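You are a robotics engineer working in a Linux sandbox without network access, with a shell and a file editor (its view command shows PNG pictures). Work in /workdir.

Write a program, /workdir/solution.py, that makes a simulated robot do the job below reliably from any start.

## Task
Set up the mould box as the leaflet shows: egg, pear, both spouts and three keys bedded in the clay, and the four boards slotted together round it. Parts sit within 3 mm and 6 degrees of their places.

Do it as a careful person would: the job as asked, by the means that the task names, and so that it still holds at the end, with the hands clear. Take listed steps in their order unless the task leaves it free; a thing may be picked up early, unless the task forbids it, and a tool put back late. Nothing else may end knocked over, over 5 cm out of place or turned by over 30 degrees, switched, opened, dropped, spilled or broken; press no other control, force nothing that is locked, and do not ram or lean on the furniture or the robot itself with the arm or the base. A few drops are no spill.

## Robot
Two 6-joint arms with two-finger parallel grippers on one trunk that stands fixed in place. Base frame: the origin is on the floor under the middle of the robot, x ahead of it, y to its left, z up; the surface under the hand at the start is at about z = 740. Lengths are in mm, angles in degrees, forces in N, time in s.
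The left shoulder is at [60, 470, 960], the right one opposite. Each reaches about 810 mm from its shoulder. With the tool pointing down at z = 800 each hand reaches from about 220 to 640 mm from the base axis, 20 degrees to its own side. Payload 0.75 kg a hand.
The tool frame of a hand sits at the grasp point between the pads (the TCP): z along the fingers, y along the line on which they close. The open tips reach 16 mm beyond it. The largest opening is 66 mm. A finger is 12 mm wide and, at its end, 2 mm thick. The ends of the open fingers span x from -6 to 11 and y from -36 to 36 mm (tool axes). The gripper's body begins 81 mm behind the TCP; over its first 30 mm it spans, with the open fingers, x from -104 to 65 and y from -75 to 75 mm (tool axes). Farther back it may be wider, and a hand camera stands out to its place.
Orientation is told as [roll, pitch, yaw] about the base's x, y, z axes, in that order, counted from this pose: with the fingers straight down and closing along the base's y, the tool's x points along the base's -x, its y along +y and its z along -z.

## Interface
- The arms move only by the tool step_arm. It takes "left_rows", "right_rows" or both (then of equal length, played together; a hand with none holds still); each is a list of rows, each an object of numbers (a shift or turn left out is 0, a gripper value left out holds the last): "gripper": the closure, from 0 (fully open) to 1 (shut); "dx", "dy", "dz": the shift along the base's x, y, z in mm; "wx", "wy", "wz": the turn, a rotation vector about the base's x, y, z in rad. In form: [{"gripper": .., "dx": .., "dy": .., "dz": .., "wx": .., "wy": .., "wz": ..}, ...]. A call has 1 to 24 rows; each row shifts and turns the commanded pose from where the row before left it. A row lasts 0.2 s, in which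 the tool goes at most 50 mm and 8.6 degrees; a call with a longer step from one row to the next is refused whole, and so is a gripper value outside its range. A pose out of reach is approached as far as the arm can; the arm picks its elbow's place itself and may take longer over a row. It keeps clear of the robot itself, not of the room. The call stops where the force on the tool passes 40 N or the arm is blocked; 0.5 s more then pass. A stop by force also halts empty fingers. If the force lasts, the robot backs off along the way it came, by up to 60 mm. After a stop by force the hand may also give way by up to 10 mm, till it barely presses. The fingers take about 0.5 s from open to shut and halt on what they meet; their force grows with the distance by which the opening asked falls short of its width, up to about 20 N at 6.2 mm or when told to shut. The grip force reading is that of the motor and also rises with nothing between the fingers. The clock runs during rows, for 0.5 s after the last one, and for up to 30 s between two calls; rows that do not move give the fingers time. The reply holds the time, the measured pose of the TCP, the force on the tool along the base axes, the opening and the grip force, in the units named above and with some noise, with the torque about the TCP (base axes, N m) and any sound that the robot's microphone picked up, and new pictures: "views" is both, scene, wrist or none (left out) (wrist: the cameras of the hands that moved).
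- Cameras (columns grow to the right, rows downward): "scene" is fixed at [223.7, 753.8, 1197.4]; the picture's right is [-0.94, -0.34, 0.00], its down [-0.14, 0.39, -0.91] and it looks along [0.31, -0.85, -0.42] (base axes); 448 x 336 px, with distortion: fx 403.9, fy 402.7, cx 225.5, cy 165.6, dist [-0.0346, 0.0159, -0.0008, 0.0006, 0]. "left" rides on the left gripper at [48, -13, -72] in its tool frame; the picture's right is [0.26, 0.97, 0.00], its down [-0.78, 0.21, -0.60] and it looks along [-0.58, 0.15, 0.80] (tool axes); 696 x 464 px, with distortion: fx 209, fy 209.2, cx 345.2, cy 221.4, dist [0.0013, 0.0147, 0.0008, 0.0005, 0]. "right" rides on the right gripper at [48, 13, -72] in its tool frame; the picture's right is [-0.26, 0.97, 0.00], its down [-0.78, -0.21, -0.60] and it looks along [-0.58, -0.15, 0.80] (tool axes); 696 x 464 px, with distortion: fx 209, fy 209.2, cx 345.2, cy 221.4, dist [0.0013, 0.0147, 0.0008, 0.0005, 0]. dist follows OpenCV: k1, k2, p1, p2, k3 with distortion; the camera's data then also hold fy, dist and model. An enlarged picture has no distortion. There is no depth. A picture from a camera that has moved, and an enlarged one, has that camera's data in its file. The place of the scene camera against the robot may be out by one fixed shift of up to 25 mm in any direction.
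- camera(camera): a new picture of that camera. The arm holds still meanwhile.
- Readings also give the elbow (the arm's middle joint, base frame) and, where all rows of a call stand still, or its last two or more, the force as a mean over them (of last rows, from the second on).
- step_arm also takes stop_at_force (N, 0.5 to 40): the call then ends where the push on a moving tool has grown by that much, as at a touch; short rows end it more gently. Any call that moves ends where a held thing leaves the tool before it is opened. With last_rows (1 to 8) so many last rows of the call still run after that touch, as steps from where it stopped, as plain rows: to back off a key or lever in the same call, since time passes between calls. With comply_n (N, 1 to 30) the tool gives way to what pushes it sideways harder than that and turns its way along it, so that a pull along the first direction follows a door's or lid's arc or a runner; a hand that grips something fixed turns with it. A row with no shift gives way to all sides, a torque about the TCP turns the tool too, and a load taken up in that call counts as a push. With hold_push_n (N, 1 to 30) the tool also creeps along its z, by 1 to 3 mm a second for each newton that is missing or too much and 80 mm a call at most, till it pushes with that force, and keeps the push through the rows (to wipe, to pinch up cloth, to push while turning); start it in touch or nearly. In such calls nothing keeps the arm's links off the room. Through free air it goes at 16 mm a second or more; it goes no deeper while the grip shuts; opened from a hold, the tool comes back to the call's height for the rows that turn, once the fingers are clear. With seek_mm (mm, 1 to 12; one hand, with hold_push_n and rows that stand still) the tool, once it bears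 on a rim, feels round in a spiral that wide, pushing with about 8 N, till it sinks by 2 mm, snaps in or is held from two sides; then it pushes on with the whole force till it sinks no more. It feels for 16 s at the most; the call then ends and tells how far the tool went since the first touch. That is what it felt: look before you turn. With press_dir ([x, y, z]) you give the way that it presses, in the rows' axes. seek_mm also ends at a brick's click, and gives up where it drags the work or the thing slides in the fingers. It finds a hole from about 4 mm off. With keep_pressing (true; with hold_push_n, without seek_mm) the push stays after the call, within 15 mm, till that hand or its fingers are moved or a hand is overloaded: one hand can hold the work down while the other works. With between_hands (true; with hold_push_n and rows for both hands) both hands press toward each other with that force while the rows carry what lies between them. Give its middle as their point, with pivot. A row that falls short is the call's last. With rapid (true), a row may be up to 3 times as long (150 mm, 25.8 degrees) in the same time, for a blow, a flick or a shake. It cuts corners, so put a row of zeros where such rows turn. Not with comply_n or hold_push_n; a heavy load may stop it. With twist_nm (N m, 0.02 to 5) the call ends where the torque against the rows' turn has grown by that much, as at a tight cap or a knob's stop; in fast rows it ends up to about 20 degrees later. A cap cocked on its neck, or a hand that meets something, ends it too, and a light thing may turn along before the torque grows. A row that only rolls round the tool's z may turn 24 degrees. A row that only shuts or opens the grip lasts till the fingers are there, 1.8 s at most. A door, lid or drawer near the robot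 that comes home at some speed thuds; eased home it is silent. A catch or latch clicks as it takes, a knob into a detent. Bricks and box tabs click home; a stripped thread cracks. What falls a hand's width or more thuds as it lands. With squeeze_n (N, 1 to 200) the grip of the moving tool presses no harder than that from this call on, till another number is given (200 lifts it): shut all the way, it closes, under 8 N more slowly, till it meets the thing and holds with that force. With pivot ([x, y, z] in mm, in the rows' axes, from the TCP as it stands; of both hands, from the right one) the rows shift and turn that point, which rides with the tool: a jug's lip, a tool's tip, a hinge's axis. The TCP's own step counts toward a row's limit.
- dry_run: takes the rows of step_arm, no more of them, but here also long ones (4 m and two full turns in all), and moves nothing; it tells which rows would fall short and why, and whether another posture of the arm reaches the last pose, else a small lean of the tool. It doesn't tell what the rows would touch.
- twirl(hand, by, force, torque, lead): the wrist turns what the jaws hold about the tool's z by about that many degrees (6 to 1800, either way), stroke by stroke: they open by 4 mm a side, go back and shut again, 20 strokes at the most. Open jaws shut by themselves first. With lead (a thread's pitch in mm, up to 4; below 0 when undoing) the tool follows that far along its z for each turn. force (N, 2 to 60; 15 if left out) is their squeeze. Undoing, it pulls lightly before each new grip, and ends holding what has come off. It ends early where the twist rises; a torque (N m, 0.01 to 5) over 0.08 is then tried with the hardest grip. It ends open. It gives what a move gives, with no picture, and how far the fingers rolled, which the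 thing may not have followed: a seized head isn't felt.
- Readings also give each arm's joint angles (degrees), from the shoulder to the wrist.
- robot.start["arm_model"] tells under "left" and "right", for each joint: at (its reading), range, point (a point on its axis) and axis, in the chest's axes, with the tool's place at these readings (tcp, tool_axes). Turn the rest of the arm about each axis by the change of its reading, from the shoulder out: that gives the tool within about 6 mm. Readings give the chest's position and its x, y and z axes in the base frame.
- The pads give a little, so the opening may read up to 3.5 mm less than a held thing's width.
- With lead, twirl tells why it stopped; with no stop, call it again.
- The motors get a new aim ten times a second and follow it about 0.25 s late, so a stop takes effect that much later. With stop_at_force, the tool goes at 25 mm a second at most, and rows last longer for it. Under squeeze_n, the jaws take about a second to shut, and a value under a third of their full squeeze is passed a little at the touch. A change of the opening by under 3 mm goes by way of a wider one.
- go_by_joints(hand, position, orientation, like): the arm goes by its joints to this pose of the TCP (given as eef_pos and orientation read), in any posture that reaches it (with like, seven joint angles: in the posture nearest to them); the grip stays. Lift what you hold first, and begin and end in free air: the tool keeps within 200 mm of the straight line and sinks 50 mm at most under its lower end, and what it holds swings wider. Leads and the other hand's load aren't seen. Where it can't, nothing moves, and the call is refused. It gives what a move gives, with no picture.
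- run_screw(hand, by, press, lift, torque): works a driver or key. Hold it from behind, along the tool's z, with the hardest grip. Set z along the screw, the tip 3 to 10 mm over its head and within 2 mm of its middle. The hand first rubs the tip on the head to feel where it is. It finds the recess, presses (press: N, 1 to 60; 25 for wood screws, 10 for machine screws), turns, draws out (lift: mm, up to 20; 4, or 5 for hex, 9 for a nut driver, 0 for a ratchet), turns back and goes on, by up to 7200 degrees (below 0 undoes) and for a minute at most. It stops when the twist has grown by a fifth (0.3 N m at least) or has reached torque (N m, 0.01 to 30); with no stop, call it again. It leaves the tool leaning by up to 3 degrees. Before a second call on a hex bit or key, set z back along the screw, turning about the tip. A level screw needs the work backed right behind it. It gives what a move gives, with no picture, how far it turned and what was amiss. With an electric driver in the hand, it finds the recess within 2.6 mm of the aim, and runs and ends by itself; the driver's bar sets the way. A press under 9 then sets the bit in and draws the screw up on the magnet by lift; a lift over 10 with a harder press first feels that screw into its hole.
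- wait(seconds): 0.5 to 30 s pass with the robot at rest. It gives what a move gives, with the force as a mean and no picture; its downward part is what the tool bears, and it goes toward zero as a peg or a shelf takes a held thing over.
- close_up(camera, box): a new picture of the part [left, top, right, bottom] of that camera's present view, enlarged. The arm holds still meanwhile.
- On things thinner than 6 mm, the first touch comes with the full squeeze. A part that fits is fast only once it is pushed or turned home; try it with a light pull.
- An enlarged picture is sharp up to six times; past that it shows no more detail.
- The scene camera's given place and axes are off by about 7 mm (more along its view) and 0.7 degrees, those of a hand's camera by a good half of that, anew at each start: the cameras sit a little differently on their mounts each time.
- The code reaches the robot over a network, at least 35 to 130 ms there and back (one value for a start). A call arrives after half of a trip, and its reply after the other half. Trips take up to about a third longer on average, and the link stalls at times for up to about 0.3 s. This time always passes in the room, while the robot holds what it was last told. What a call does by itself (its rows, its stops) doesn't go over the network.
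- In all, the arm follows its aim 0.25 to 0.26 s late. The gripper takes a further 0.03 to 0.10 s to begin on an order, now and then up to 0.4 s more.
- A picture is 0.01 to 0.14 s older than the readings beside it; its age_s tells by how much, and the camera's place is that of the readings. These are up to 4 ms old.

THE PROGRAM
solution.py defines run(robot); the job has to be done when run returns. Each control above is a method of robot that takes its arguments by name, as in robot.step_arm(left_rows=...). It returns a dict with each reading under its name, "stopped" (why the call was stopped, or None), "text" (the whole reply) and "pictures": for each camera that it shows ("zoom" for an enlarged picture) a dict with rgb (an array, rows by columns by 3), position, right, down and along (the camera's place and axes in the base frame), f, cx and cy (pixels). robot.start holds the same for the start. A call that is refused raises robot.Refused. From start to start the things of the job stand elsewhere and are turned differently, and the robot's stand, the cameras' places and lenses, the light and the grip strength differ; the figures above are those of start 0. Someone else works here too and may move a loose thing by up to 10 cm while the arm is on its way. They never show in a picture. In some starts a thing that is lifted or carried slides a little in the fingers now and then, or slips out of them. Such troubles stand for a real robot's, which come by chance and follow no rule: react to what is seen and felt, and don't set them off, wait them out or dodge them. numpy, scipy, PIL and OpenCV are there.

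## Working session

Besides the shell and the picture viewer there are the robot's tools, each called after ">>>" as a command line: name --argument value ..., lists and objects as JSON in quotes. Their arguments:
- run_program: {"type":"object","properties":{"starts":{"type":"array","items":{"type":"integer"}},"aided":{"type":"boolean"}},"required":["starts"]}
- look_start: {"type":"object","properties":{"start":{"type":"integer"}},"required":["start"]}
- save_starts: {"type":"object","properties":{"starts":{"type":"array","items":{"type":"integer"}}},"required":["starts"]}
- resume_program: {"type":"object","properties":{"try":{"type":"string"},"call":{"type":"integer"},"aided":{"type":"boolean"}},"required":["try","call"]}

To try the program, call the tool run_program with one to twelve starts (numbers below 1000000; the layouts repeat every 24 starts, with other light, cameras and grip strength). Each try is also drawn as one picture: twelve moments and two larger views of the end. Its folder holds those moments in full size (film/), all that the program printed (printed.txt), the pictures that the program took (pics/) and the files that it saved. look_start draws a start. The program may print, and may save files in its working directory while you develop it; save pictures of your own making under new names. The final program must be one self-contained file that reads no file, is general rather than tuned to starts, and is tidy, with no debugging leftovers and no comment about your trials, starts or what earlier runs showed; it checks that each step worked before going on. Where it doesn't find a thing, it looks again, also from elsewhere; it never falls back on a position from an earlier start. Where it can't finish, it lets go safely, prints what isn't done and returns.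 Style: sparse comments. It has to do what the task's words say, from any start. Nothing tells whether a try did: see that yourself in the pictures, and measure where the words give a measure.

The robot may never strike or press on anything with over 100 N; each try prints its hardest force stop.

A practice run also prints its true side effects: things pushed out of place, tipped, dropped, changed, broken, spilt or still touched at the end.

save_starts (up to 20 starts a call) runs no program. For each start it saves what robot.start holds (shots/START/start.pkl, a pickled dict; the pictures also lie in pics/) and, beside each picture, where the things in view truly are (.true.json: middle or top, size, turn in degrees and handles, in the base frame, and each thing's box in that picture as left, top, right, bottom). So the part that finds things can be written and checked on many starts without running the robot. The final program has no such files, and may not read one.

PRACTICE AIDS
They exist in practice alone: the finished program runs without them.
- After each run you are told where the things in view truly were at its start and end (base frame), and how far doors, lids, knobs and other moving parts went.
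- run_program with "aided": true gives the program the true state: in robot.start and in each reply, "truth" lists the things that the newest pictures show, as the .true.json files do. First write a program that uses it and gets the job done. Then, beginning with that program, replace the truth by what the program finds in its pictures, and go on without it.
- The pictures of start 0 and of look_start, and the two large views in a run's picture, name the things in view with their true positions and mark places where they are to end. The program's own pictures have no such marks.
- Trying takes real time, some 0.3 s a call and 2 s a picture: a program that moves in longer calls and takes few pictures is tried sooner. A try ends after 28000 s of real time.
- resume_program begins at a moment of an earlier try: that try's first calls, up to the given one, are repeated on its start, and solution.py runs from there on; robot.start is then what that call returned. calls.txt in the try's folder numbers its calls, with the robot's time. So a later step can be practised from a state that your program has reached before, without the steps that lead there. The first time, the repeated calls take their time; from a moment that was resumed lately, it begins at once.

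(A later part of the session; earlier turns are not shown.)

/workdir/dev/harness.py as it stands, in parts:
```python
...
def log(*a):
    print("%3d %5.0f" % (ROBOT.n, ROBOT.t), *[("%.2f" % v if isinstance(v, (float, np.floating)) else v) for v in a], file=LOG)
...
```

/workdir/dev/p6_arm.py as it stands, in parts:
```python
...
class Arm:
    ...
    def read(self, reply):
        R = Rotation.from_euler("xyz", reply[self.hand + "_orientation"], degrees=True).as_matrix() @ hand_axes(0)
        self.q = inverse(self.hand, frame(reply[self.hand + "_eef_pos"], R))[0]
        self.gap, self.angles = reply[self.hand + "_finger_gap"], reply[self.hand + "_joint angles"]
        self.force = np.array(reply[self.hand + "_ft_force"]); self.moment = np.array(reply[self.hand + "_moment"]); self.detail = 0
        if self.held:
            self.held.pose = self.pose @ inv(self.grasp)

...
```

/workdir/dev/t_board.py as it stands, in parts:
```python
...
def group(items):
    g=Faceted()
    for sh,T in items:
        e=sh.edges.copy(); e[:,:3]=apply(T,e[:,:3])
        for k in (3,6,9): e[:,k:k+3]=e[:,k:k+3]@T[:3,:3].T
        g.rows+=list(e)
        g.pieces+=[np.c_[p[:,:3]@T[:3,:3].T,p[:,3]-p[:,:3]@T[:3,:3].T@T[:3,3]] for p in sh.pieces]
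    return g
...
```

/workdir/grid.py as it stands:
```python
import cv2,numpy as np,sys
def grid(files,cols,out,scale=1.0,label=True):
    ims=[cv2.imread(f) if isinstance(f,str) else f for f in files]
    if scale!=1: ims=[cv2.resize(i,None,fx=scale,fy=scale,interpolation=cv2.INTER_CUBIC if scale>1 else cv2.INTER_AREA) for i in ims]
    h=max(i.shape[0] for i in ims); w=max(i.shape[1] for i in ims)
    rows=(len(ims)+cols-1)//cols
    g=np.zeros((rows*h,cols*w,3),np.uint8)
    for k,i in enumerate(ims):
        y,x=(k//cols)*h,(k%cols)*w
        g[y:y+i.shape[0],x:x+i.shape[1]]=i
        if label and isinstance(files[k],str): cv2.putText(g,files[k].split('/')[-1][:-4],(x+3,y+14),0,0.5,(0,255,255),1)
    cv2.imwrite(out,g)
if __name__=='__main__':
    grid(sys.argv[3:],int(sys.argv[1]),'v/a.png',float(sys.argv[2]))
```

```bash
cd /workdir; cat dev/harness.py
```

```text
# ======================= development only
import pickle, os, io, time as _time
np.set_printoptions(precision=1, suppress=True, linewidth=200)
LOG = open("log.txt", "w", buffering=1)
class Counting:
    def __init__(s, robot): s.r, s.n, s.t, s.start, s.Refused, s.last = robot, 0, 0., robot.start, robot.Refused, robot.start; s.pics = 0
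    def __getattr__(s, name):
        f = getattr(s.r, name)
        def call(**k):
            s.n += 1
            r = f(**k); s.t = r.get("time_s", s.t) or s.t; s.last = r; s.pics += len(r.get("pictures") or {})
            for t in r.get("truth") or []: TRUTH[t["name"]] = [u for u in r["truth"] if u["name"] == t["name"]]
            return r
        return call
ROBOT = None; TRUTH = {}
def log(*a):
    print("%3d %5.0f" % (ROBOT.n, ROBOT.t), *[("%.2f" % v if isinstance(v, (float, np.floating)) else v) for v in a], file=LOG)
def six(T): return as_six(T) / [1, 1, 1, DEG, DEG, DEG]
def overlay(name, P, fits, text=""):
    im = P.rgb[..., ::-1].clip(0, 255).astype("u1").copy()
    for f in fits:
        if f is not None and hasattr(f, "detail"):
            for uv, g in zip(P.project(f.detail[0]), f.detail[1]):
                if abs(uv).max() < 3000: cv2.circle(im, (int(uv[0] * 4), int(uv[1] * 4)), 5, (255, 60, 0) if g > .2 else (0, 0, 255), -1, cv2.LINE_AA, 2)
    t = "%d %s %s" % (ROBOT.n, name, text + " ".join("%.2f" % f.support for f in fits if f is not None))
    cv2.putText(im, t, (5, 24), 0, .8, (0, 0, 0), 4); cv2.putText(im, t, (5, 24), 0, .8, (0, 255, 255), 2)
    cv2.imwrite("o%03d_%s.jpg" % (ROBOT.n, name), im, [cv2.IMWRITE_JPEG_QUALITY, 80])
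def spy(cls, name, after):
    f = getattr(cls, name)
    def g(self, *a, **k):
        r = f(self, *a, **k); after(self, r, *a, **k); return r
    setattr(cls, name, g)
def _s(self, r, view, *a, **k):
    if r: overlay("mould", view, [r]); log("mould", view.arm.hand if hasattr(view, "arm") else "scene", r.support, r.seen, six(inv(self.mould.pose @ CLAY_MIDDLE) @ r.pose @ CLAY_MIDDLE))
spy(World, "fit_mould", _s)
def _s(self, r, view, *a, **k): overlay("rack", view, [r]); log("rack", r.support, r.seen, six(r.pose))
spy(World, "fit_rack", _s)
def _s(self, r, arm): log("mount", arm.hand, six(arm.mount))
spy(World, "find_fingers", _s)
def _s(self, r): log("calibrated", six(self.mould.pose), *[(a.offsets / DEG, six(a.extra)) for a in self.arms])
spy(World, "study_mould", _s)
_fr = fit_resting
def fit_resting(view, kind, *a):
    r = _fr(view, kind, *a); overlay(kind, view, [r]); log("part", kind, r.support, r.seen, r.pose[:3, 3], heading(r.pose[:3, 2]) / DEG, np.arcsin(r.pose[2, 2].clip(-1, 1)) / DEG); return r
MOVES = []
def _s(self, r, path, **k): MOVES.append((ROBOT.n, self.hand, self.aim, self.q, self.goal, self.way, self.trim, self.force, self.moment))
spy(Arm, "follow", _s)
def _s(self, r, T, onward, *a):
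    ms = [m for m in MOVES[-4:] if np.allclose(m[4], self.goal)]
    log("arrive", r, *[self.frame_at(m[3])[:3, 3] - T[:3, 3] for m in ms], "way", self.way, "trim", np.round(self.trim / DEG, 2).tolist())
spy(Arm, "arrive", _s)
def _s(self, r, arm, views):
    for i, v in enumerate(views): overlay("held%d" % i, v, [r])
    one = Fit(views[:1], arm.held.shape, r.pose, [2, 2, 2, .05, .05, .05], 3, self.bodies())
    G = inv(arm.grasp); log("held", arm.held.kind, len(views), r.support, r.seen, "gap", arm.gap, "at", G[:3, 3], "axis", np.round(G[:3, 2], 3).tolist(), "shift", r.shift / [1, 1, 1, DEG, DEG, DEG], "one", one.pose[:3, 3] - r.pose[:3, 3], angle(one.pose[:3, 2], r.pose[:3, 2]) / DEG)
    keep("held", arm.held.kind, views, r.pose, self)
spy(World, "fit_held", _s)
KEPT = []
def against_truth(kind, pose, mould):
    name = NAMES[kind]
    if name in TRUTH and "mould board" in TRUTH:
        m = TRUTH["mould board"][0]; M = flat(*m["centre"][:2], m["yaw"] * DEG); mine = apply(inv(mould), pose[:3, 3])
        t = min(TRUTH[name], key=lambda t: norm(apply(inv(M), t["centre"]) - mine))
        log("  truth: est-true", mine - apply(inv(M), t["centre"]), "est", mine, "tilt", t["tilt"])
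LAST = {}
spy(World, "sight_mould", lambda self, r, view: LAST.update(mould=r))
def keep(what, kind, views, pose, w):
    if len(views) > 1: against_truth(kind, pose, LAST["mould"])
    KEPT.append((what, kind, ROBOT.n, [(cv2.imencode(".png", v.rgb.clip(0, 255).astype("u1"))[1], v.focal, v.centre, v.pose, v.cast, getattr(v, "gap", None), getattr(v, "tool", None), [(a.pose, round(a.gap)) for a in w.arms if not a.watching]) for v in views], pose, w.mould.pose, [(t.kind, t.pose, t.place) for t in w.things]))
HUNTS = []
def hunted(w, kind, views, fit, wide):
    if len(views) < 2: return log("hunt first", kind)
    pack = lambda views: [(cv2.imencode(".png", v.rgb.clip(0, 255).astype("u1"))[1], v.focal, v.centre, v.pose, v.cast, v.gap, v.tool) for v in views]
    for i, v in enumerate(views): overlay("hunt%d" % i, v, [fit])
    log("hunt", kind, len(views), *([fit.support, fit.seen, fit.pose[:3, 3], "y", np.round(fit.pose[:3, 1], 2).tolist(), "z", np.round(fit.pose[:3, 2], 2).tolist()] if fit else []), "truth", [(t["centre"], t["tilt"]) for t in TRUTH.get(NAMES[kind], [])])
    HUNTS.append((kind, ROBOT.n, pack(views), w.mould.pose, w.rack and w.rack.pose, [(t.kind, t.pose, t.place) for t in w.things], TRUTH.get(NAMES[kind]), TRUTH.get("mould board"), pack(wide)))
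    pickle.dump(HUNTS, open("hunts.pkl", "wb"))
NAMES = {"long": "long board", "short": "short board", "key": "mould key", "spout": "pouring spout", "egg": "clay egg", "pear": "clay pear"}
def _s(self, r, arm, thing): log("refit", thing.kind, thing.pose[:3, 3])
spy(World, "refit", _s)
def tool(T): return "at %s lean %.0f to %.0f camx %.0f" % (T[:3, 3], np.arccos(-T[2, 2]) / DEG, heading(T[:3, 2]) / DEG, heading(T[:3, 0]) / DEG)
def _s(self, r, index): log("=== plan", index, r[1].kind, r[0].hand, "cost", self.detail, len(r[3][0]), tool(r[2]))
spy(Job, "plan", _s)
def _s(self, r, arm, poses, onward): log("delivery station", r[0], "of", len(poses), "raised", r[2], tool(poses[r[0]] @ r[1] @ arm.grasp))
spy(Job, "delivery", _s)
_lower = Job.lower
def lower(self, arm, stages, *a):
    k = len(MOVES); miss = getattr(self, "detail", None); r = _lower(self, arm, stages, *a); M = self.mould.pose[:3, :3]
    log("lower", r, "miss", miss, *[(arm.frame_at(m[3])[:3, 3] - arm.frame_at(m[4])[:3, 3]) @ M for m in MOVES[k:]], "F", arm.force); self.detail = None
    return r
Job.lower = lower
_slide = Arm.slide
def slide(self, T, *a):
    k = len(MOVES); log("slide", self.hand, tool(self.pose), "to", T[:3, 3], "gap", self.gap)
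    try: _slide(self, T, *a)
    finally: log("slid", *[(self.frame_at(m[3])[:3, 3] - self.frame_at(m[4])[:3, 3], m[7]) for m in MOVES[k:]], "gap", self.gap)
Arm.slide = slide
def _s(self, r, thing): log("pressed", thing.kind)
spy(Job, "press", _s)
def _s(self, r, thing): log("dislodged", thing.kind, r is not None)
spy(Job, "dislodge", _s)
def hook(self, thing, fit, views, shift, turn):
    for i, v in enumerate(views): overlay("set%d_%d" % (i, thing.place), v, [fit])
    log("set", thing.place, thing.kind, thing.seated, fit.support, "off", shift, "turn", turn / DEG, len(views)); keep("set", thing.kind, views, fit.pose, self)
Job.detail_hook = hook
_advance = Job.advance
def advance(self, index):
    if not self.occupant(index) and not os.path.exists("state_%d.pkl" % index): checkpoint(self, index)
    return _advance(self, index)
Job.advance = advance
class Pk(pickle.Pickler):
    def persistent_id(s, o):
        if o is ROBOT: return "ROBOT"
        if isinstance(o, (Faceted, Turned)):
            for k, v in [*SHAPES.items(), ("rest", MODEL_REST), ("block", KEY_BLOCK), ("platform", PLATFORM[0])]:
                if o is v: return "shape " + k
        if isinstance(o, type) and o.__name__ in ("Job", "Arm", "Thing"): return "class " + o.__name__
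class Upk(pickle.Unpickler):
    def persistent_load(s, k):
        return ROBOT if k == "ROBOT" else globals()[k[6:]] if k[:5] == "class" else {**SHAPES, "rest": MODEL_REST, "block": KEY_BLOCK, "platform": PLATFORM[0]}[k[6:]]
def checkpoint(job, name):
    job.detail = None
    with open("state_%s.pkl" % name, "wb") as f: Pk(f).dump((job, ROBOT.n))
    log("checkpoint", name)
def finish():
    pickle.dump(KEPT, open("kept.pkl", "wb")); pickle.dump(MOVES, open("moves.pkl", "wb"))
STATE = None
class Enough(Exception): pass
COUNT = [0, 8]; SAID = []
def troubled(error):
    log("TROUBLE", error); COUNT[0] += 1
    SAID.append(str(error))
    if COUNT[0] >= COUNT[1] or SAID[-2:] == [str(error)] * 2 and "not found" in str(error): raise Enough(str(error))
def begin(robot):
    global ROBOT
    import base64, zlib
    ROBOT = Counting(robot)
    if STATE:
        ROBOT.start = {"pictures": pickle.loads(zlib.decompress(base64.b64decode(LENSES)))}
        job, ROBOT.n = Upk(io.BytesIO(zlib.decompress(base64.b64decode(STATE)))).load()
    else:
        job = Job(ROBOT)
    pickle.dump({c: {**p, "rgb": 0 * p["rgb"]} for c, p in ROBOT.start["pictures"].items()}, open("lenses.pkl", "wb"))
    return job
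```

```bash
cd /workdir; python3 - <<'E'
import glob,re,os
for d in sorted(glob.glob('runs/0[23]*')):
    f=d+'/log.txt'
    if not os.path.exists(f): continue
    L=open(f).read().splitlines()
    cal=False; out=[]
    last=''
    for l in L:
        if 'checkpoint' in l: cal=True
        if '=== plan' in l or ' hook ' in l: last=' '.join(l.split()[:7])
        m=re.match(r'\s*(\d+)\s+\d+ mould (left|right) ([\d.]+) ([\d.]+) \[(.*)\]',l)
        if m and cal:
            v=[float(x) for x in m.group(5).split()]
            if float(m.group(3))>0.7 and (abs(v[0])>12 or abs(v[1])>12 or abs(v[5])>4): out.append((m.group(1),v[0],v[1],v[5],last))
    if out: print(d,out[:5])
E
for d in runs/03[01]* runs/029*; do b=$(basename $d); echo $b; ./L $b " hook |slide |slid |mould (left|right)" 50 90 170 | grep -A4 " hook " | grep -v hook| cut -c1-200; done 2>/dev/null | head -70
```

```text
runs/024_start37 [('67', 0.6, 40.2, -0.2, ''), ('67', 0.6, 40.2, -0.2, ''), ('81', 1.4, 40.0, -0.1, ''), ('81', 1.4, 40.0, -0.1, ''), ('95', 0.6, 40.1, -0.1, '')]
runs/025_start30 [('124', 20.5, -7.9, -1.0, '111 215 === plan 0 egg left'), ('124', 20.5, -7.9, -1.0, '111 215 === plan 0 egg left')]
runs/025_start46 [('53', 1.5, -60.8, -0.1, ''), ('53', 1.5, -60.8, -0.2, '')]
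runs/027_start30 [('76', -111.8, -6.6, -1.7, '56 99 hook left [1. 0. 0.]'), ('96', -103.9, -10.0, -2.5, '76 137 hook left [1. 0. 0.]'), ('115', -75.3, -4.1, -1.9, '96 171 hook left [1. 0. 0.]')]
runs/027_start41 [('67', -28.9, 77.9, 0.1, '51 92 hook right [-0. -1. -0.]'), ('84', -28.3, 78.2, 0.1, '67 120 hook right [-0. -1. -0.]'), ('101', -28.4, 78.1, 0.0, '84 146 hook right [-0. -1. -0.]')]
runs/029_start41 [('69', -15.3, 2.6, 0.3, '51 92 hook right [-0. -1. -0.]'), ('69', -15.3, 2.6, 0.3, '51 92 hook right [-0. -1. -0.]')]
runs/030_start30 [('58', 87.8, -15.1, 0.7, '54 99 hook left [1. 0. 0.]'), ('79', -9.1, -4.7, -5.2, '54 99 hook left [1. 0. 0.]')]
runs/030_start46 [('105', 24.0, -2.2, -1.7, '103 227 hook right [1. 0. 0.]'), ('105', 24.0, -2.2, -1.7, '103 227 hook right [1. 0. 0.]'), ('150', 26.8, -1.3, -1.9, '137 291 === plan 0 egg right'), ('150', 26.9, -1.3, -1.9, '137 291 === plan 0 egg right')]
030_start25
 55 110 mould left 0.90 1519.08 [ 0.8 0.2 1. 0.3 -0.4 0.4]
 58 117 slide left at [488.8 1.9 787.2] lean 25 to -62 camx 98 to [447.5 -5.9 787.2] gap 31.90
 63 124 slid ([11.3, 1.1, -1.4], [8.3, -5.8, 0.9]) ([15.1, 5.9, 1.8], [12. , -6.3, -0.6]) ([19. , 8. , 3.7], [14.7, -6.4, 0. ]) ([19.7, 9.1, 4.9], [15.3, -4.5, 2. ]) ([16
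 68 130 mould left 0.91 1660.86 [ 7.2 2.3 1.1 0.3 -0.5 0.2]
030_start3
 57 120 mould left 0.86 1162.49 [ 0. 1.1 0.6 -0.3 0.2 0.1]
 60 126 slide left at [432.3 27.6 771.5] lean 14 to -5 camx -96 to [390.5 31.6 771.5] gap 46.10
 65 133 slid ([9.6, -2.1, -4.7], [6.9, -7.5, 1.1]) ([15.2, 5.5, -2.5], [12.3, -8.8, -0.4]) ([15.4, 9.1, -1.1], [12.5, -6.3, -0.1]) ([15.3, 10.1, -0.5], [13.1, -5. , -1. ]
 70 138 mould left 0.88 1222.98 [ 6.3 0.8 1. -0.4 -0. 0.3]
030_start30
 58 110 mould left 0.09 1439.74 [ 5.3 0.5 -7.2 -2.4 -0.3 -1.2]
 58 110 mould left 0.17 1470.56 [ 18.7 1.8 -19.7 4.4 -5.9 -4. ]
 58 110 mould left 0.93 879.33 [ 87.8 -15.1 1.3 -0.3 0. 0.7]
 62 122 slide left at [423.5 51.2 788.4] lean 25 to -77 camx 85 to [299.7 56.6 788.4] gap 32.00
030_start46
 81 188 mould right 0.80 1066.91 [ 0. -0.7 1.7 -0.3 -0.2 0.2]
 84 194 slide right at [479.4 -38.2 786.2] lean 18 to 62 camx 86 to [367.7 15.6 786.2] gap 32.00
 89 202 slid ([11.1, -3.4, -3.5], [7.4, 4.9, -0.2]) ([17. , -9.4, 0.3], [10.4, 3.8, 0.2]) ([23.8, -13.5, 3.3], [15.8, 4.4, 0.8]) ([26.7, -16.8, 5.2], [15.6, 1.9, 3.5]) ([
031_start27
 63 127 mould left 0.82 1214.40 [-0.5 0.9 0.4 -0.2 -0.1 0. ]
 66 133 slide left at [432.9 26.2 773.3] lean 14 to -6 camx -95 to [391.1 30.1 773.3] gap 46.00
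 71 140 slid ([9.7, -1.5, -5.2], [7.7, -7.6, -0.6]) ([15.7, 5.3, -3. ], [12.5, -7.9, -1.1]) ([16. , 9.5, -1.9], [12.7, -7.4, -1.7]) ([15.2, 9.7, -1.3], [12.2, -5.2, -1.3]
 76 146 mould left 0.87 1247.94 [ 6.6 1.3 0.6 -0.2 -0.1 0.6]
031_start28
031_start34
031_start35
031_start40
 55 96 mould left 0.98 980.88 [ 0.3 0.6 1. -0.2 0.2 -0.1]
 58 102 slide left at [444.2 27.2 787.8] lean 16 to -94 camx -93 to [405.6 43.9 787.8] gap 31.90
 63 109 slid ([8.7, -1.9, -0.6], [8.4, -7.2, 1.6]) ([9.8, -2.3, 4.2], [11.1, -9.2, 0.7]) ([10.6, -0.8, 6.2], [11.6, -10. , 2.4]) ([12.9, -0.3, 7.5], [14.3, -9.6, 3.5]) ([
 68 114 mould left 0.96 1213.37 [ 7.2 -1.6 0.9 -0.4 0.1 -0.6]
031_start43
 58 107 mould right 0.91 1251.49 [ 1.1 -0.7 0.6 -0.4 0. -0.1]
 61 113 slide right at [505.6 -48.3 785.9] lean 24 to 77 camx 77 to [464.6 -38.9 785.9] gap 31.90
 66 120 slid ([11.8, -2.2, -2.6], [7.9, 3.7, 1.2]) ([16.2, -7.3, 2.7], [9.1, 3.3, 2. ]) ([20.8, -10.7, 5.7], [15.2, 5.2, 1.2]) ([23.6, -13.5, 7. ], [16.4, 2.8, 2.9]) ([21
 71 126 mould right 0.93 1477.68 [ 7.5 4.7 0.5 -0.3 -0.1 0.9]
 74 130 mould right 0.88 1297.52 [-0.3 0.3 0.8 -0.5 -0.1 -0.2]
 77 136 slide right at [491.6 -46.6 785.8] lean 17 to 53 camx 80 to [450.5 -37.8 785.8] gap 31.90
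 82 143 slid ([10.6, -1.4, -1.5], [8.7, 5.5, 0.2]) ([15.7, -7.2, 2.7], [10.8, 5.4, 0.9]) ([20.8, -10.4, 4.3], [14.5, 4.9, 1.8]) ([21.9, -13.4, 5.5], [15.2, 2.9, 3.3]) ([1
 87 148 mould right 0.86 1576.63 [ 6.2 4.2 0.7 -0.2 -0.1 1.1]
031_start45
 62 121 mould right 0.87 1535.23 [ 0.1 -0.3 1.7 -0.2 0.3 -0. ]
 65 127 slide right at [447.3 -12.2 788. ] lean 18 to 70 camx -83 to [405.4 -15.3 788. ] gap 32.10
 70 134 slid ([9.1, 0.2, -1.7], [7.6, 6.5, 1. ]) ([14. , -1.6, 2.9], [12.8, 10.2, 0. ]) ([15.7, -4.2, 4.6], [13.3, 7.6, 1. ]) ([18.3, -6. , 5.6], [14.7, 5.7, 2.2]) ([16.5
 75 140 mould right 0.89 1719.92 [-8.4 -1.2 1.4 -0.2 0.4 -0.5]
031_start48
031_start53
031_start55
029_start37
 55 111 mould right 0.81 1277.64 [0.3 0. 0.9 0.1 0.2 0. ]
 59 119 slide right at [478.3 -55. 771.6] lean 17 to -2 camx 87 to [436.3 -53.1 771.6] gap 46.10
 64 127 slid ([10.2, -0. , -4.3], [10.2, 6.4, -0.7]) ([15.7, -6.8, -1.9], [13.3, 6.6, -1.2]) ([16.3, -10.2, -1.7], [12.5, 4.9, -1.7]) ([14.5, -11.6, -1.1], [12.9, 4. , -0
 69 132 mould right 0.86 1301.74 [-5.1 0.6 0.9 0.1 0.2 0. ]
029_start41
 53 98 mould right 0.86 1471.86 [ 1.6 0.7 0.6 -0. -0. -0.1]
 56 104 slide right at [513.9 -60.1 771.2] lean 19 to 27 camx 94 to [435.8 -91.1 771.2] gap 45.90
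 64 116 slid ([10.5, 0.1, -4.1], [11.2, 7.6, -1.4]) ([10.6, -5.6, -2.1], [12.6, 7.2, -2.1]) ([9.9, -7.6, -0.6], [12.2, 6. , -1.5]) ([8.7, -7.4, 0.1], [12.9, 5.7, -2.3]) (
 69 121 mould right 0.58 1443.93 [-0.1 2.9 -0.6 0.2 -0.5 0.2]
```

```bash
cd /workdir; ./L 031_start43 " set |truth|TROUBLE|plan|pressed" 0 9999 150 | grep -v "truth: est" | tail -50; tail -30 runs/031_start43/printed.txt
```

```text
110 182 set 0 egg True 0.99 off [-0.4 -0.4 1.1] turn 1.29 2
110 182 === plan 1 pear right cost 7.27 1 at [ 360.9 -382.7 770. ] lean 39 to 121 camx 128
135 223 set 1 pear None 0.87 off [ 0.2 -0.3 2.3] turn 8.78 2
139 226 set 1 pear True 0.85 off [0.8 0. 0.9] turn 3.60 2
139 226 === plan 2 spout right cost 3.10 1 at [ 458.8 -296.5 788.2] lean 21 to -11 camx 1
168 277 set 2 spout True 1.00 off [-0. 0.9 -0.1] turn 0.36 2
168 277 === plan 3 spout right cost 6.08 1 at [ 457.3 -403.3 788. ] lean 28 to -43 camx 7
197 330 set 3 spout True 0.99 off [ 0.3 0.7 -0.2] turn 0.51 2
197 330 === plan 4 key right cost 2.64 1 at [362.2 -66.7 764. ] lean 30 to 132 camx 132
223 366 set 4 key True 1.00 off [0.2 0.2 0.7] turn 1.72 2
223 366 === plan 5 key right cost 1.04 1 at [ 602.9 -290.1 766. ] lean 20 to 84 camx 84
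249 399 set 5 key True 0.99 off [ 0.1 -0.8 0.8] turn 3.47 2
249 399 === plan 6 key right cost 0.12 1 at [ 324.2 -155.4 767. ] lean 5 to 84 camx 84
280 436 set 6 key True 0.97 off [-0.1 0.2 0.5] turn 4.29 2
284 440 set 0 egg True 0.98 off [-0.4 -0.4 0.4] turn 3.48 2
285 440 set 1 pear True 0.92 off [-0.1 -0.3 0.5] turn 2.57 2
286 440 set 2 spout True 1.00 off [-0. 0.5 -0.2] turn 0.97 2
287 440 set 3 spout True 0.99 off [ 0.3 0.3 -0. ] turn 0.55 2
288 440 set 4 key True 0.88 off [ 0.3 -0.2 0.7] turn 1.83 2
289 440 set 5 key True 0.95 off [ 0.3 -1. 0.8] turn 1.45 2
290 440 set 6 key True 0.81 off [-0.1 -0.3 0.5] turn 1.12 2
310 477 === plan 7 long left cost 3.07 1 at [434.7 267.2 820.4] lean 35 to 56 camx 57
341 526 set 7 long True 0.79 off [-2.2 0.5 -0. ] turn 0.40 2
341 526 === plan 8 long left cost 5.34 29 at [521.4 233.8 824. ] lean 0 to 0 camx 56
358 562 === plan 8 long right cost 0.34 1 at [323.6 -6.8 814.8] lean 14 to 90 camx 90
390 628 set 8 long True 0.82 off [0.4 0.3 0.1] turn 0.30 2
390 628 === plan 9 short left cost 11.98 29 at [482.3 259.6 824. ] lean 0 to 0 camx 56
409 669 === plan 9 short right cost 6.94 1 at [322.8 -0.9 810. ] lean 42 to 90 camx 90
444 732 set 9 short True 0.92 off [ 0.8 -0.1 -0.1] turn 0.62 2
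444 732 === plan 10 short left cost 5.49 1 at [553. 201.3 819.5] lean 35 to 56 camx 56
481 806 set 10 short True 0.85 off [-0.6 -0.1 0.7] turn 0.91 2
486 817 set 7 long True 0.89 off [-1.5 1.4 0.2] turn 2.57 2
486 817 set 9 short True 0.91 off [-0.2 -0.1 0.2] turn 1.34 2
486 817 set 8 long True 0.80 off [0.4 1.5 0.2] turn 2.59 2
486 817 set 10 short True 0.93 off [-0.6 0.1 0.7] turn 0.69 2
487 817 set 0 egg True 0.96 off [ 0.4 -0.2 0. ] turn 2.89 2
488 817 set 1 pear True 0.88 off [ 0.4 -0.4 0.7] turn 2.39 2
489 817 set 2 spout True 0.92 off [-0.2 0.3 -0.1] turn 0.48 2
490 817 set 3 spout True 0.90 off [-0.2 0.1 -0.1] turn 0.78 2
491 817 set 4 key True 0.91 off [-0.6 -0.5 1.5] turn 0.96 2
492 817 set 5 key False 0.86 off [-5. -0.9 5.8] turn 2.84 2
493 817 set 6 key True 1.00 off [ 0.2 -0.2 -0.8] turn 0.31 2
493 817 TROUBLE no hand can reach the key's place
493 817 TROUBLE no hand can reach the key's place
493 817 TROUBLE no hand can reach the key's place
493 817 TROUBLE no hand can reach the key's place
493 817 TROUBLE no hand can reach the key's place
493 817 TROUBLE no hand can reach the key's place
493 817 TROUBLE no hand can reach the key's place
493 817 TROUBLE no hand can reach the key's place
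Trying again: no hand can reach the key's place
Trying again: no hand can reach the key's place
Trying again: no hand can reach the key's place
Trying again: no hand can reach the key's place
Trying again: no hand can reach the key's place
Trying again: no hand can reach the key's place
Trying again: no hand can reach the key's place
Trying again: no hand can reach the key's place
enough: no hand can reach the key's place
493 816.7 166 cpu 111
```

```bash
cd /workdir; ./L 031_start55 " set |truth|TROUBLE|pressed" 0 9999 150 | grep -A1 "set [01] " | head -40; echo; ./L 031_start43 " set |truth|TROUBLE|pressed" 0 9999 150 | grep -A1 "set [01] " | head -40
```

```text
 82 144 set 0 egg True 0.92 off [0.1 0.1 1.1] turn 0.33 2
 82 144 truth: est-true [0.1 0.1 1.1] est [-29.9 3.1 47.1] tilt 18
--
106 183 set 1 pear True 0.94 off [ 0.4 -0.3 1.2] turn 3.61 2
106 183 truth: est-true [ 0.4 -0.3 1.2] est [30.4 0.7 47.2] tilt 79
--
305 456 set 0 egg True 0.90 off [-0.2 0.1 0.5] turn 2.29 2
305 456 truth: est-true [-0.2 0.1 0.5] est [-30.2 3.1 46.5] tilt 18
306 456 set 1 pear True 0.93 off [ 0. -0.2 0.8] turn 1.95 2
306 456 truth: est-true [ 0. -0.2 0.8] est [30. 0.8 46.8] tilt 79
--
333 490 set 0 egg True 0.95 off [-0. -0.2 0.8] turn 0.70 2
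333 490 truth: est-true [-0. -0.2 0.8] est [-30. 2.8 46.8] tilt 18
334 490 set 1 pear True 0.85 off [ 0.3 -0.3 1.1] turn 1.64 2
334 490 truth: est-true [ 0.3 -0.3 1.1] est [30.3 0.7 47.1] tilt 79
--
505 811 set 0 egg True 0.97 off [ 1.5 -0.5 0.9] turn 1.20 2
505 811 truth: est-true [ 1.5 -0.5 0.9] est [-28.5 2.5 46.9] tilt 18
506 811 set 1 pear True 0.95 off [ 2.6 -1.1 1.8] turn 1.51 2
506 811 truth: est-true [ 2.6 -1.1 1.8] est [32.6 -0.1 47.8] tilt 79

110 182 set 0 egg True 0.99 off [-0.4 -0.4 1.1] turn 1.29 2
110 182 truth: est-true [-0.5 -0.2 1.1] est [-30.4 2.6 47.1] tilt 68
--
135 223 set 1 pear None 0.87 off [ 0.2 -0.3 2.3] turn 8.78 2
135 223 truth: est-true [-0.2 0.4 1.3] est [30.2 0.7 48.3] tilt 37
139 226 set 1 pear True 0.85 off [0.8 0. 0.9] turn 3.60 2
139 226 truth: est-true [ 0.4 0.7 -0.1] est [30.8 1. 46.9] tilt 37
--
284 440 set 0 egg True 0.98 off [-0.4 -0.4 0.4] turn 3.48 2
284 440 truth: est-true [-0.5 -0.3 0.4] est [-30.4 2.6 46.4] tilt 68
285 440 set 1 pear True 0.92 off [-0.1 -0.3 0.5] turn 2.57 2
285 440 truth: est-true [-0.5 0.4 -0.5] est [29.9 0.7 46.5] tilt 36
--
487 817 set 0 egg True 0.96 off [ 0.4 -0.2 0. ] turn 2.89 2
487 817 truth: est-true [ 0.4 -0.1 0. ] est [-29.6 2.8 46. ] tilt 69
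488 817 set 1 pear True 0.88 off [ 0.4 -0.4 0.7] turn 2.39 2
488 817 truth: est-true [ 0. 0.3 -0.3] est [30.4 0.6 46.7] tilt 36
```

```bash
cd /workdir; python3 grid.py 2 1 runs/031_start43/o492_set*_5.jpg runs/031_start43/o486_set0_7.jpg runs/031_start43/o486_set1_7.jpg; ./L 031_start43 "." 482 493 200 | head -20
```

```text
485 817 mould right 0.78 2261.37 [-1.3 0.2 0.7 -0.6 -0.1 0.2]
486 817 mould scene 0.79 2768.75 [ 1.4 1.5 1.5 -0.5 0.2 -0.2]
486 817 set 7 long True 0.89 off [-1.5 1.4 0.2] turn 2.57 2
486 817 truth: est-true [-0.4 0.9 0.2] est [-1.5 64.7 58.2] tilt 0
486 817 set 9 short True 0.91 off [-0.2 -0.1 0.2] turn 1.34 2
486 817 truth: est-true [-0.1 0.2 0.2] est [73.1 -0.1 58.2] tilt 1
486 817 set 8 long True 0.80 off [0.4 1.5 0.2] turn 2.59 2
486 817 truth: est-true [0.7 0.2 0.2] est [ 0.4 -61.8 58.2] tilt 0
486 817 set 10 short True 0.93 off [-0.6 0.1 0.7] turn 0.69 2
486 817 truth: est-true [-0.5 -1.2 0.7] est [-73.8 0.1 58.7] tilt 0
487 817 set 0 egg True 0.96 off [ 0.4 -0.2 0. ] turn 2.89 2
487 817 truth: est-true [ 0.4 -0.1 0. ] est [-29.6 2.8 46. ] tilt 69
488 817 set 1 pear True 0.88 off [ 0.4 -0.4 0.7] turn 2.39 2
488 817 truth: est-true [ 0. 0.3 -0.3] est [30.4 0.6 46.7] tilt 36
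489 817 set 2 spout True 0.92 off [-0.2 0.3 -0.1] turn 0.48 2
489 817 truth: est-true [-0.8 -1.3 0.9] est [-30.2 44.3 45.9] tilt 1
490 817 set 3 spout True 0.90 off [-0.2 0.1 -0.1] turn 0.78 2
490 817 truth: est-true [-0.9 -0.9 0.9] est [29.8 44.1 45.9] tilt 1
491 817 set 4 key True 0.91 off [-0.6 -0.5 1.5] turn 0.96 2
491 817 truth: est-true [-0.8 -1.2 1.5] est [-0.6 43.5 51.5] tilt 0
```

View /workdir/v/a.png

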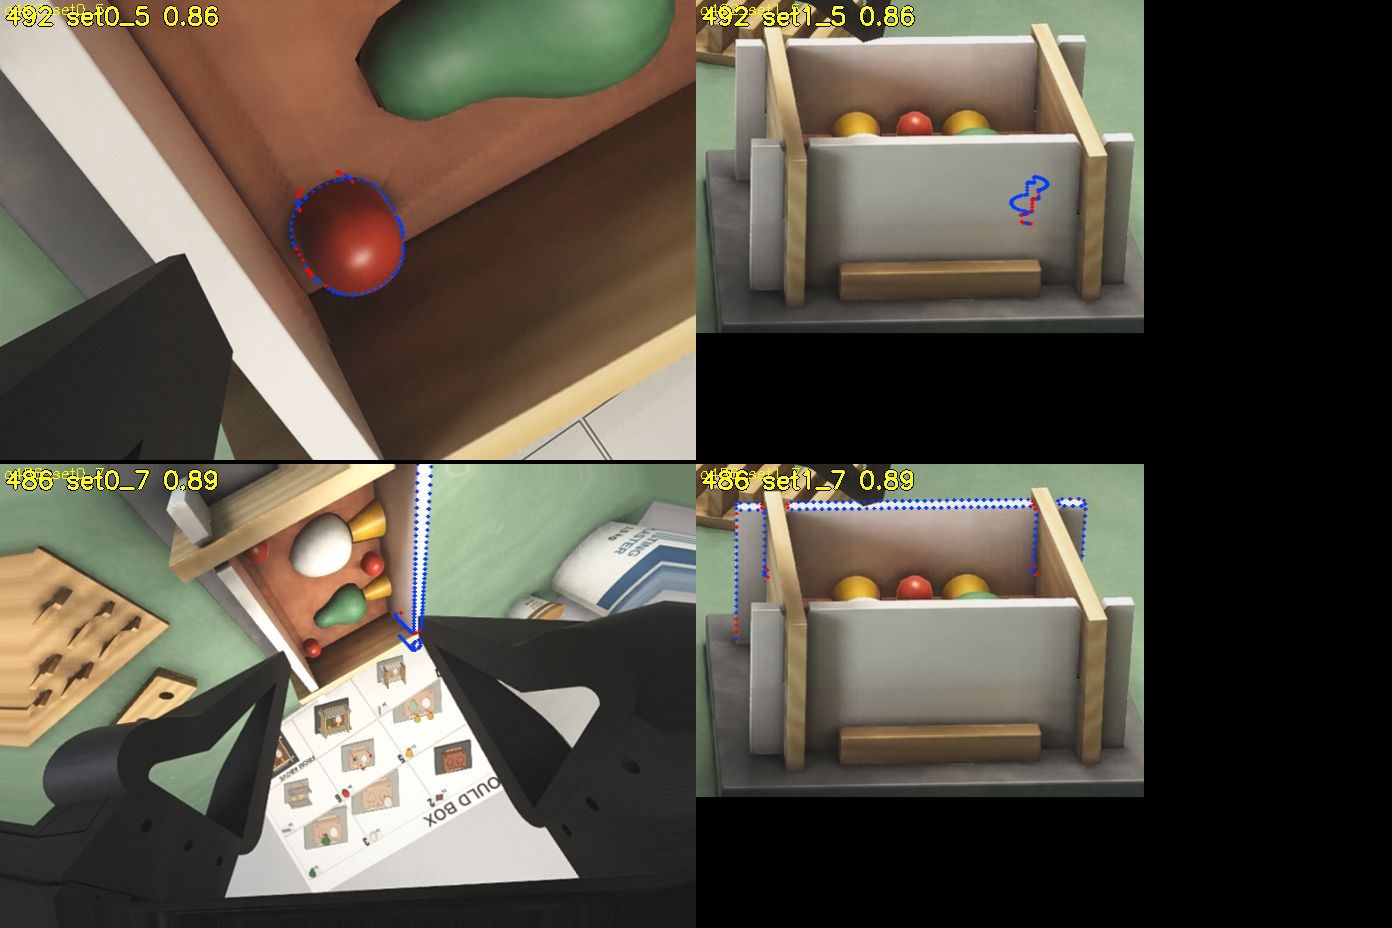

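```bash
cd /workdir; ./L 031_start35 "plan|lower|TROUBLE|hunt|refit|held|deliv" 0 9999 210 | tail -48; ls runs/031_start35 | tail -40 | tr '\n' ' '
```

```text
374 673 lower True miss ([0. , 0.3, -1.5], (1.0296807744881336)) [-0. -0.7 -1.3] [-0. -0.4 0.8] F [-1.8 -3.6 5.9]
390 681 === plan 7 long left cost 11.64 25 at [465.4 289.7 824. ] lean 0 to 0 camx 88
394 698 refit support 0.83 363.54
394 698 refit long [466.9 292.5 789.1]
400 712 held long 1 0.95 104.34 gap 8.80 at [ 1.7 0.1 34.6] axis [-0.008, -0.003, -1.0] shift [ 0. 0. -1.3 -0.1 0.5 -0.1] one [-0. -0. 0.1] 0.52
400 712 delivery station 13 of 25 raised 0.00 at [326.7 -1.3 814.6] lean 0 to -79 camx 120
402 718 held long 1 0.91 104.22 gap 8.80 at [ 1.8 0.1 34.7] axis [-0.013, -0.003, -1.0] shift [ 0. -0. 0. -0. 0.3 -0.1] one [-0. -0. -0.1] 0.90
406 725 lower True miss None [ 0.6 1.1 -1.5] [1.2 1.2 0.5] F [ 1. -1.4 4.5]
409 730 === plan 7 long right cost 6.64 1 at [345.4 -33.2 810. ] lean 42 to 120 camx 120
413 741 TROUBLE the long is not where it was
417 745 hunt first long
420 749 hunt long 2 0.63 651.13 [316.2 1.6 841.5] y [0.87, 0.47, 0.14] z [0.3, -0.28, -0.91] truth [[332.0, 2.0, 780.0], 0), [562.0, 292.0, 788.0], 0)]
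423 759 hunt long 2 0.64 809.20 [324.5 1.8 779.5] y [-0.87, -0.5, 0.01] z [-0.01, -0.0, -1.0] truth [[332.0, 2.0, 780.0], 0), [562.0, 292.0, 788.0], 0)]
426 770 hunt long 2 0.52 645.77 [ 724.6 -111.9 763.5] y [0.53, 0.06, -0.84] z [0.85, -0.05, 0.53] truth [[332.0, 2.0, 780.0], 0), [562.0, 292.0, 788.0], 0)]
446 815 hunt first long
449 820 hunt long 2 0.37 1750.25 [ 720.1 -100.9 783.7] y [-0.8, 0.05, 0.6] z [-0.6, 0.03, -0.8] truth [[332.0, 2.0, 780.0], 0), [562.0, 292.0, 788.0], 0)]
452 830 hunt long 2 0.47 1661.39 [ 703.3 -100.4 805.9] y [-0.8, 0.04, 0.6] z [-0.6, 0.04, -0.8] truth [[332.0, 2.0, 780.0], 0), [562.0, 292.0, 788.0], 0)]
455 841 hunt long 2 0.47 1732.03 [ 710.9 -110.7 796.2] y [-0.73, 0.05, 0.68] z [-0.68, 0.04, -0.73] truth [[332.0, 2.0, 780.0], 0), [562.0, 292.0, 788.0], 0)]
458 851 hunt first long
461 855 hunt long 2 0.41 1717.96 [ 726.6 -101.2 756.3] y [-0.02, 0.01, -1.0] z [1.0, -0.06, -0.02] truth [[332.0, 2.0, 780.0], 0), [562.0, 292.0, 788.0], 0)]
464 865 hunt long 2 0.48 1602.73 [ 703.7 -108.6 807.3] y [-0.77, 0.03, 0.63] z [-0.63, 0.04, -0.77] truth [[332.0, 2.0, 780.0], 0), [562.0, 292.0, 788.0], 0)]
467 875 hunt long 2 0.40 1645.39 [ 727.8 -112.1 754.7] y [0.05, -0.03, 1.0] z [1.0, -0.05, -0.05] truth [[332.0, 2.0, 780.0], 0), [562.0, 292.0, 788.0], 0)]
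488 944 hunt first long
491 948 hunt long 2 0.43 1527.75 [ 707.3 -115.1 770.6] y [0.49, -0.1, 0.87] z [0.87, 0.04, -0.49] truth [[332.0, 2.0, 780.0], 0), [562.0, 292.0, 788.0], 0)]
494 958 hunt long 2 0.42 1620.77 [ 726.1 -106.8 753.1] y [-0.2, 0.23, -0.95] z [0.98, 0.1, -0.18] truth [[332.0, 2.0, 780.0], 0), [562.0, 292.0, 788.0], 0)]
497 969 hunt long 2 0.37 1710.56 [730.2 -89.3 746. ] y [-0.17, 0.01, -0.99] z [0.98, -0.06, -0.17] truth [[332.0, 2.0, 780.0], 0), [562.0, 292.0, 788.0], 0)]
500 978 hunt first long
503 982 hunt long 2 0.40 1619.16 [ 729.9 -107.7 739.1] y [-0.28, 0.11, -0.95] z [0.96, 0.03, -0.27] truth [[332.0, 2.0, 780.0], 0), [562.0, 292.0, 788.0], 0)]
506 992 hunt long 2 0.41 1595.75 [716.4 -88.1 753.1] y [0.43, -0.03, 0.9] z [-0.9, 0.05, 0.43] truth [[332.0, 2.0, 780.0], 0), [562.0, 292.0, 788.0], 0)]
509 1002 hunt long 2 0.39 1720.00 [ 715.4 -111.4 793. ] y [-0.8, 0.04, 0.6] z [-0.6, 0.04, -0.8] truth [[332.0, 2.0, 780.0], 0), [562.0, 292.0, 788.0], 0)]
509 1002 TROUBLE a long was not found
532 1054 hunt first long
535 1058 hunt long 2 0.40 1841.27 [ 726.2 -113.7 757.8] y [-0.04, -0.04, 1.0] z [1.0, -0.04, 0.04] truth [[332.0, 2.0, 780.0], 0), [562.0, 292.0, 788.0], 0)]
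538 1068 hunt long 2 0.45 1695.09 [ 722.2 -116.8 776. ] y [-0.22, 0.13, -0.97] z [0.98, 0.02, -0.22] truth [[332.0, 2.0, 780.0], 0), [562.0, 292.0, 788.0], 0)]
541 1078 hunt long 2 0.40 1692.52 [ 729.7 -112.3 742.5] y [0.2, -0.03, 0.98] z [0.98, -0.05, -0.2] truth [[332.0, 2.0, 780.0], 0), [562.0, 292.0, 788.0], 0)]
544 1088 hunt first long
547 1091 hunt long 2 0.48 1517.76 [709.4 -88.7 766.4] y [-0.51, -0.11, -0.85] z [0.85, -0.25, -0.47] truth [[332.0, 2.0, 780.0], 0), [562.0, 292.0, 788.0], 0)]
550 1102 hunt long 2 0.41 1662.85 [ 730.1 -110.7 745.4] y [-0.17, 0.03, -0.98] z [0.98, -0.05, -0.17] truth [[332.0, 2.0, 780.0], 0), [562.0, 292.0, 788.0], 0)]
553 1113 hunt long 2 0.42 1606.85 [ 715.4 -110.7 792.2] y [-0.87, -0.0, 0.5] z [-0.49, 0.05, -0.87] truth [[332.0, 2.0, 780.0], 0), [562.0, 292.0, 788.0], 0)]
574 1182 hunt first long
577 1186 hunt long 2 0.40 1651.76 [729.6 -92.8 744.4] y [0.23, -0.02, 0.97] z [0.97, -0.06, -0.23] truth [[332.0, 2.0, 780.0], 0), [562.0, 292.0, 788.0], 0)]
580 1198 hunt long 2 0.45 1612.69 [ 714.1 -115.4 771.8] y [-0.35, 0.11, -0.93] z [0.94, 0.02, -0.35] truth [[332.0, 2.0, 780.0], 0), [562.0, 292.0, 788.0], 0)]
583 1208 hunt long 2 0.43 1651.88 [ 723. -110.2 744.3] y [-0.41, 0.07, -0.91] z [0.91, 0.0, -0.41] truth [[332.0, 2.0, 780.0], 0), [562.0, 292.0, 788.0], 0)]
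586 1221 hunt first long
589 1224 hunt long 2 0.45 1665.16 [ 727.1 -114.1 763. ] y [-0.24, 0.21, -0.95] z [0.97, 0.0, -0.25] truth [[332.0, 2.0, 780.0], 0), [562.0, 292.0, 788.0], 0)]
592 1234 hunt long 2 0.39 1794.50 [ 727.9 -111.4 748.2] y [0.17, -0.03, 0.98] z [0.98, -0.05, -0.17] truth [[332.0, 2.0, 780.0], 0), [562.0, 292.0, 788.0], 0)]
595 1244 hunt long 2 0.43 1186.85 [726.1 -24.9 773.7] y [0.16, -0.38, 0.91] z [0.98, 0.13, -0.12] truth [[332.0, 2.0, 780.0], 0), [562.0, 292.0, 788.0], 0)]
595 1244 TROUBLE a long was not found
o573_prop1.jpg o576_prop0.jpg o576_prop1.jpg o577_hunt0.jpg o577_hunt1.jpg o579_prop0.jpg o579_prop1.jpg o580_hunt0.jpg o580_hunt1.jpg o582_prop0.jpg o582_prop1.jpg o583_hunt0.jpg o583_hunt1.jpg o585_prop0.jpg o585_prop1.jpg o588_prop0.jpg o588_prop1.jpg o589_hunt0.jpg o589_hunt1.jpg o591_prop0.jpg o591_prop1.jpg o592_hunt0.jpg o592_hunt1.jpg o594_prop0.jpg o594_prop1.jpg o595_hunt0.jpg o595_hunt1.jpg pics printed.txt solution.py state_0.pkl state_1.pkl state_2.pkl state_3.pkl state_4.pkl state_5.pkl state_6.pkl state_7.pkl state_a.pkl state_b.pkl 
```

```bash
cd /workdir; ls runs/031_start35/pics | awk '$1>="400" && $1<="424"' | tr '\n' ' '; ls runs/031_start35/pics | wc -l;  python3 grid.py 2 1 runs/031_start35/o420_hunt*.jpg runs/031_start35/o423_hunt*.jpg runs/031_start35/o402_held0.jpg; ./L 031_start35 "." 409 414
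```

```text
404_zoom.json 404_zoom.png 407_right.json 407_right.png 408_zoom.json 408_zoom.png 409_zoom.json 409_zoom.png 415_right.json 415_right.png 416_zoom.json 416_zoom.png 417_zoom.json 417_zoom.png 486
409 730 === plan 7 long right cost 6.64 1 at [345.4 -33.2 810. ] lean 42 to 120 camx 120
413 741 TROUBLE the long is not where it was
```

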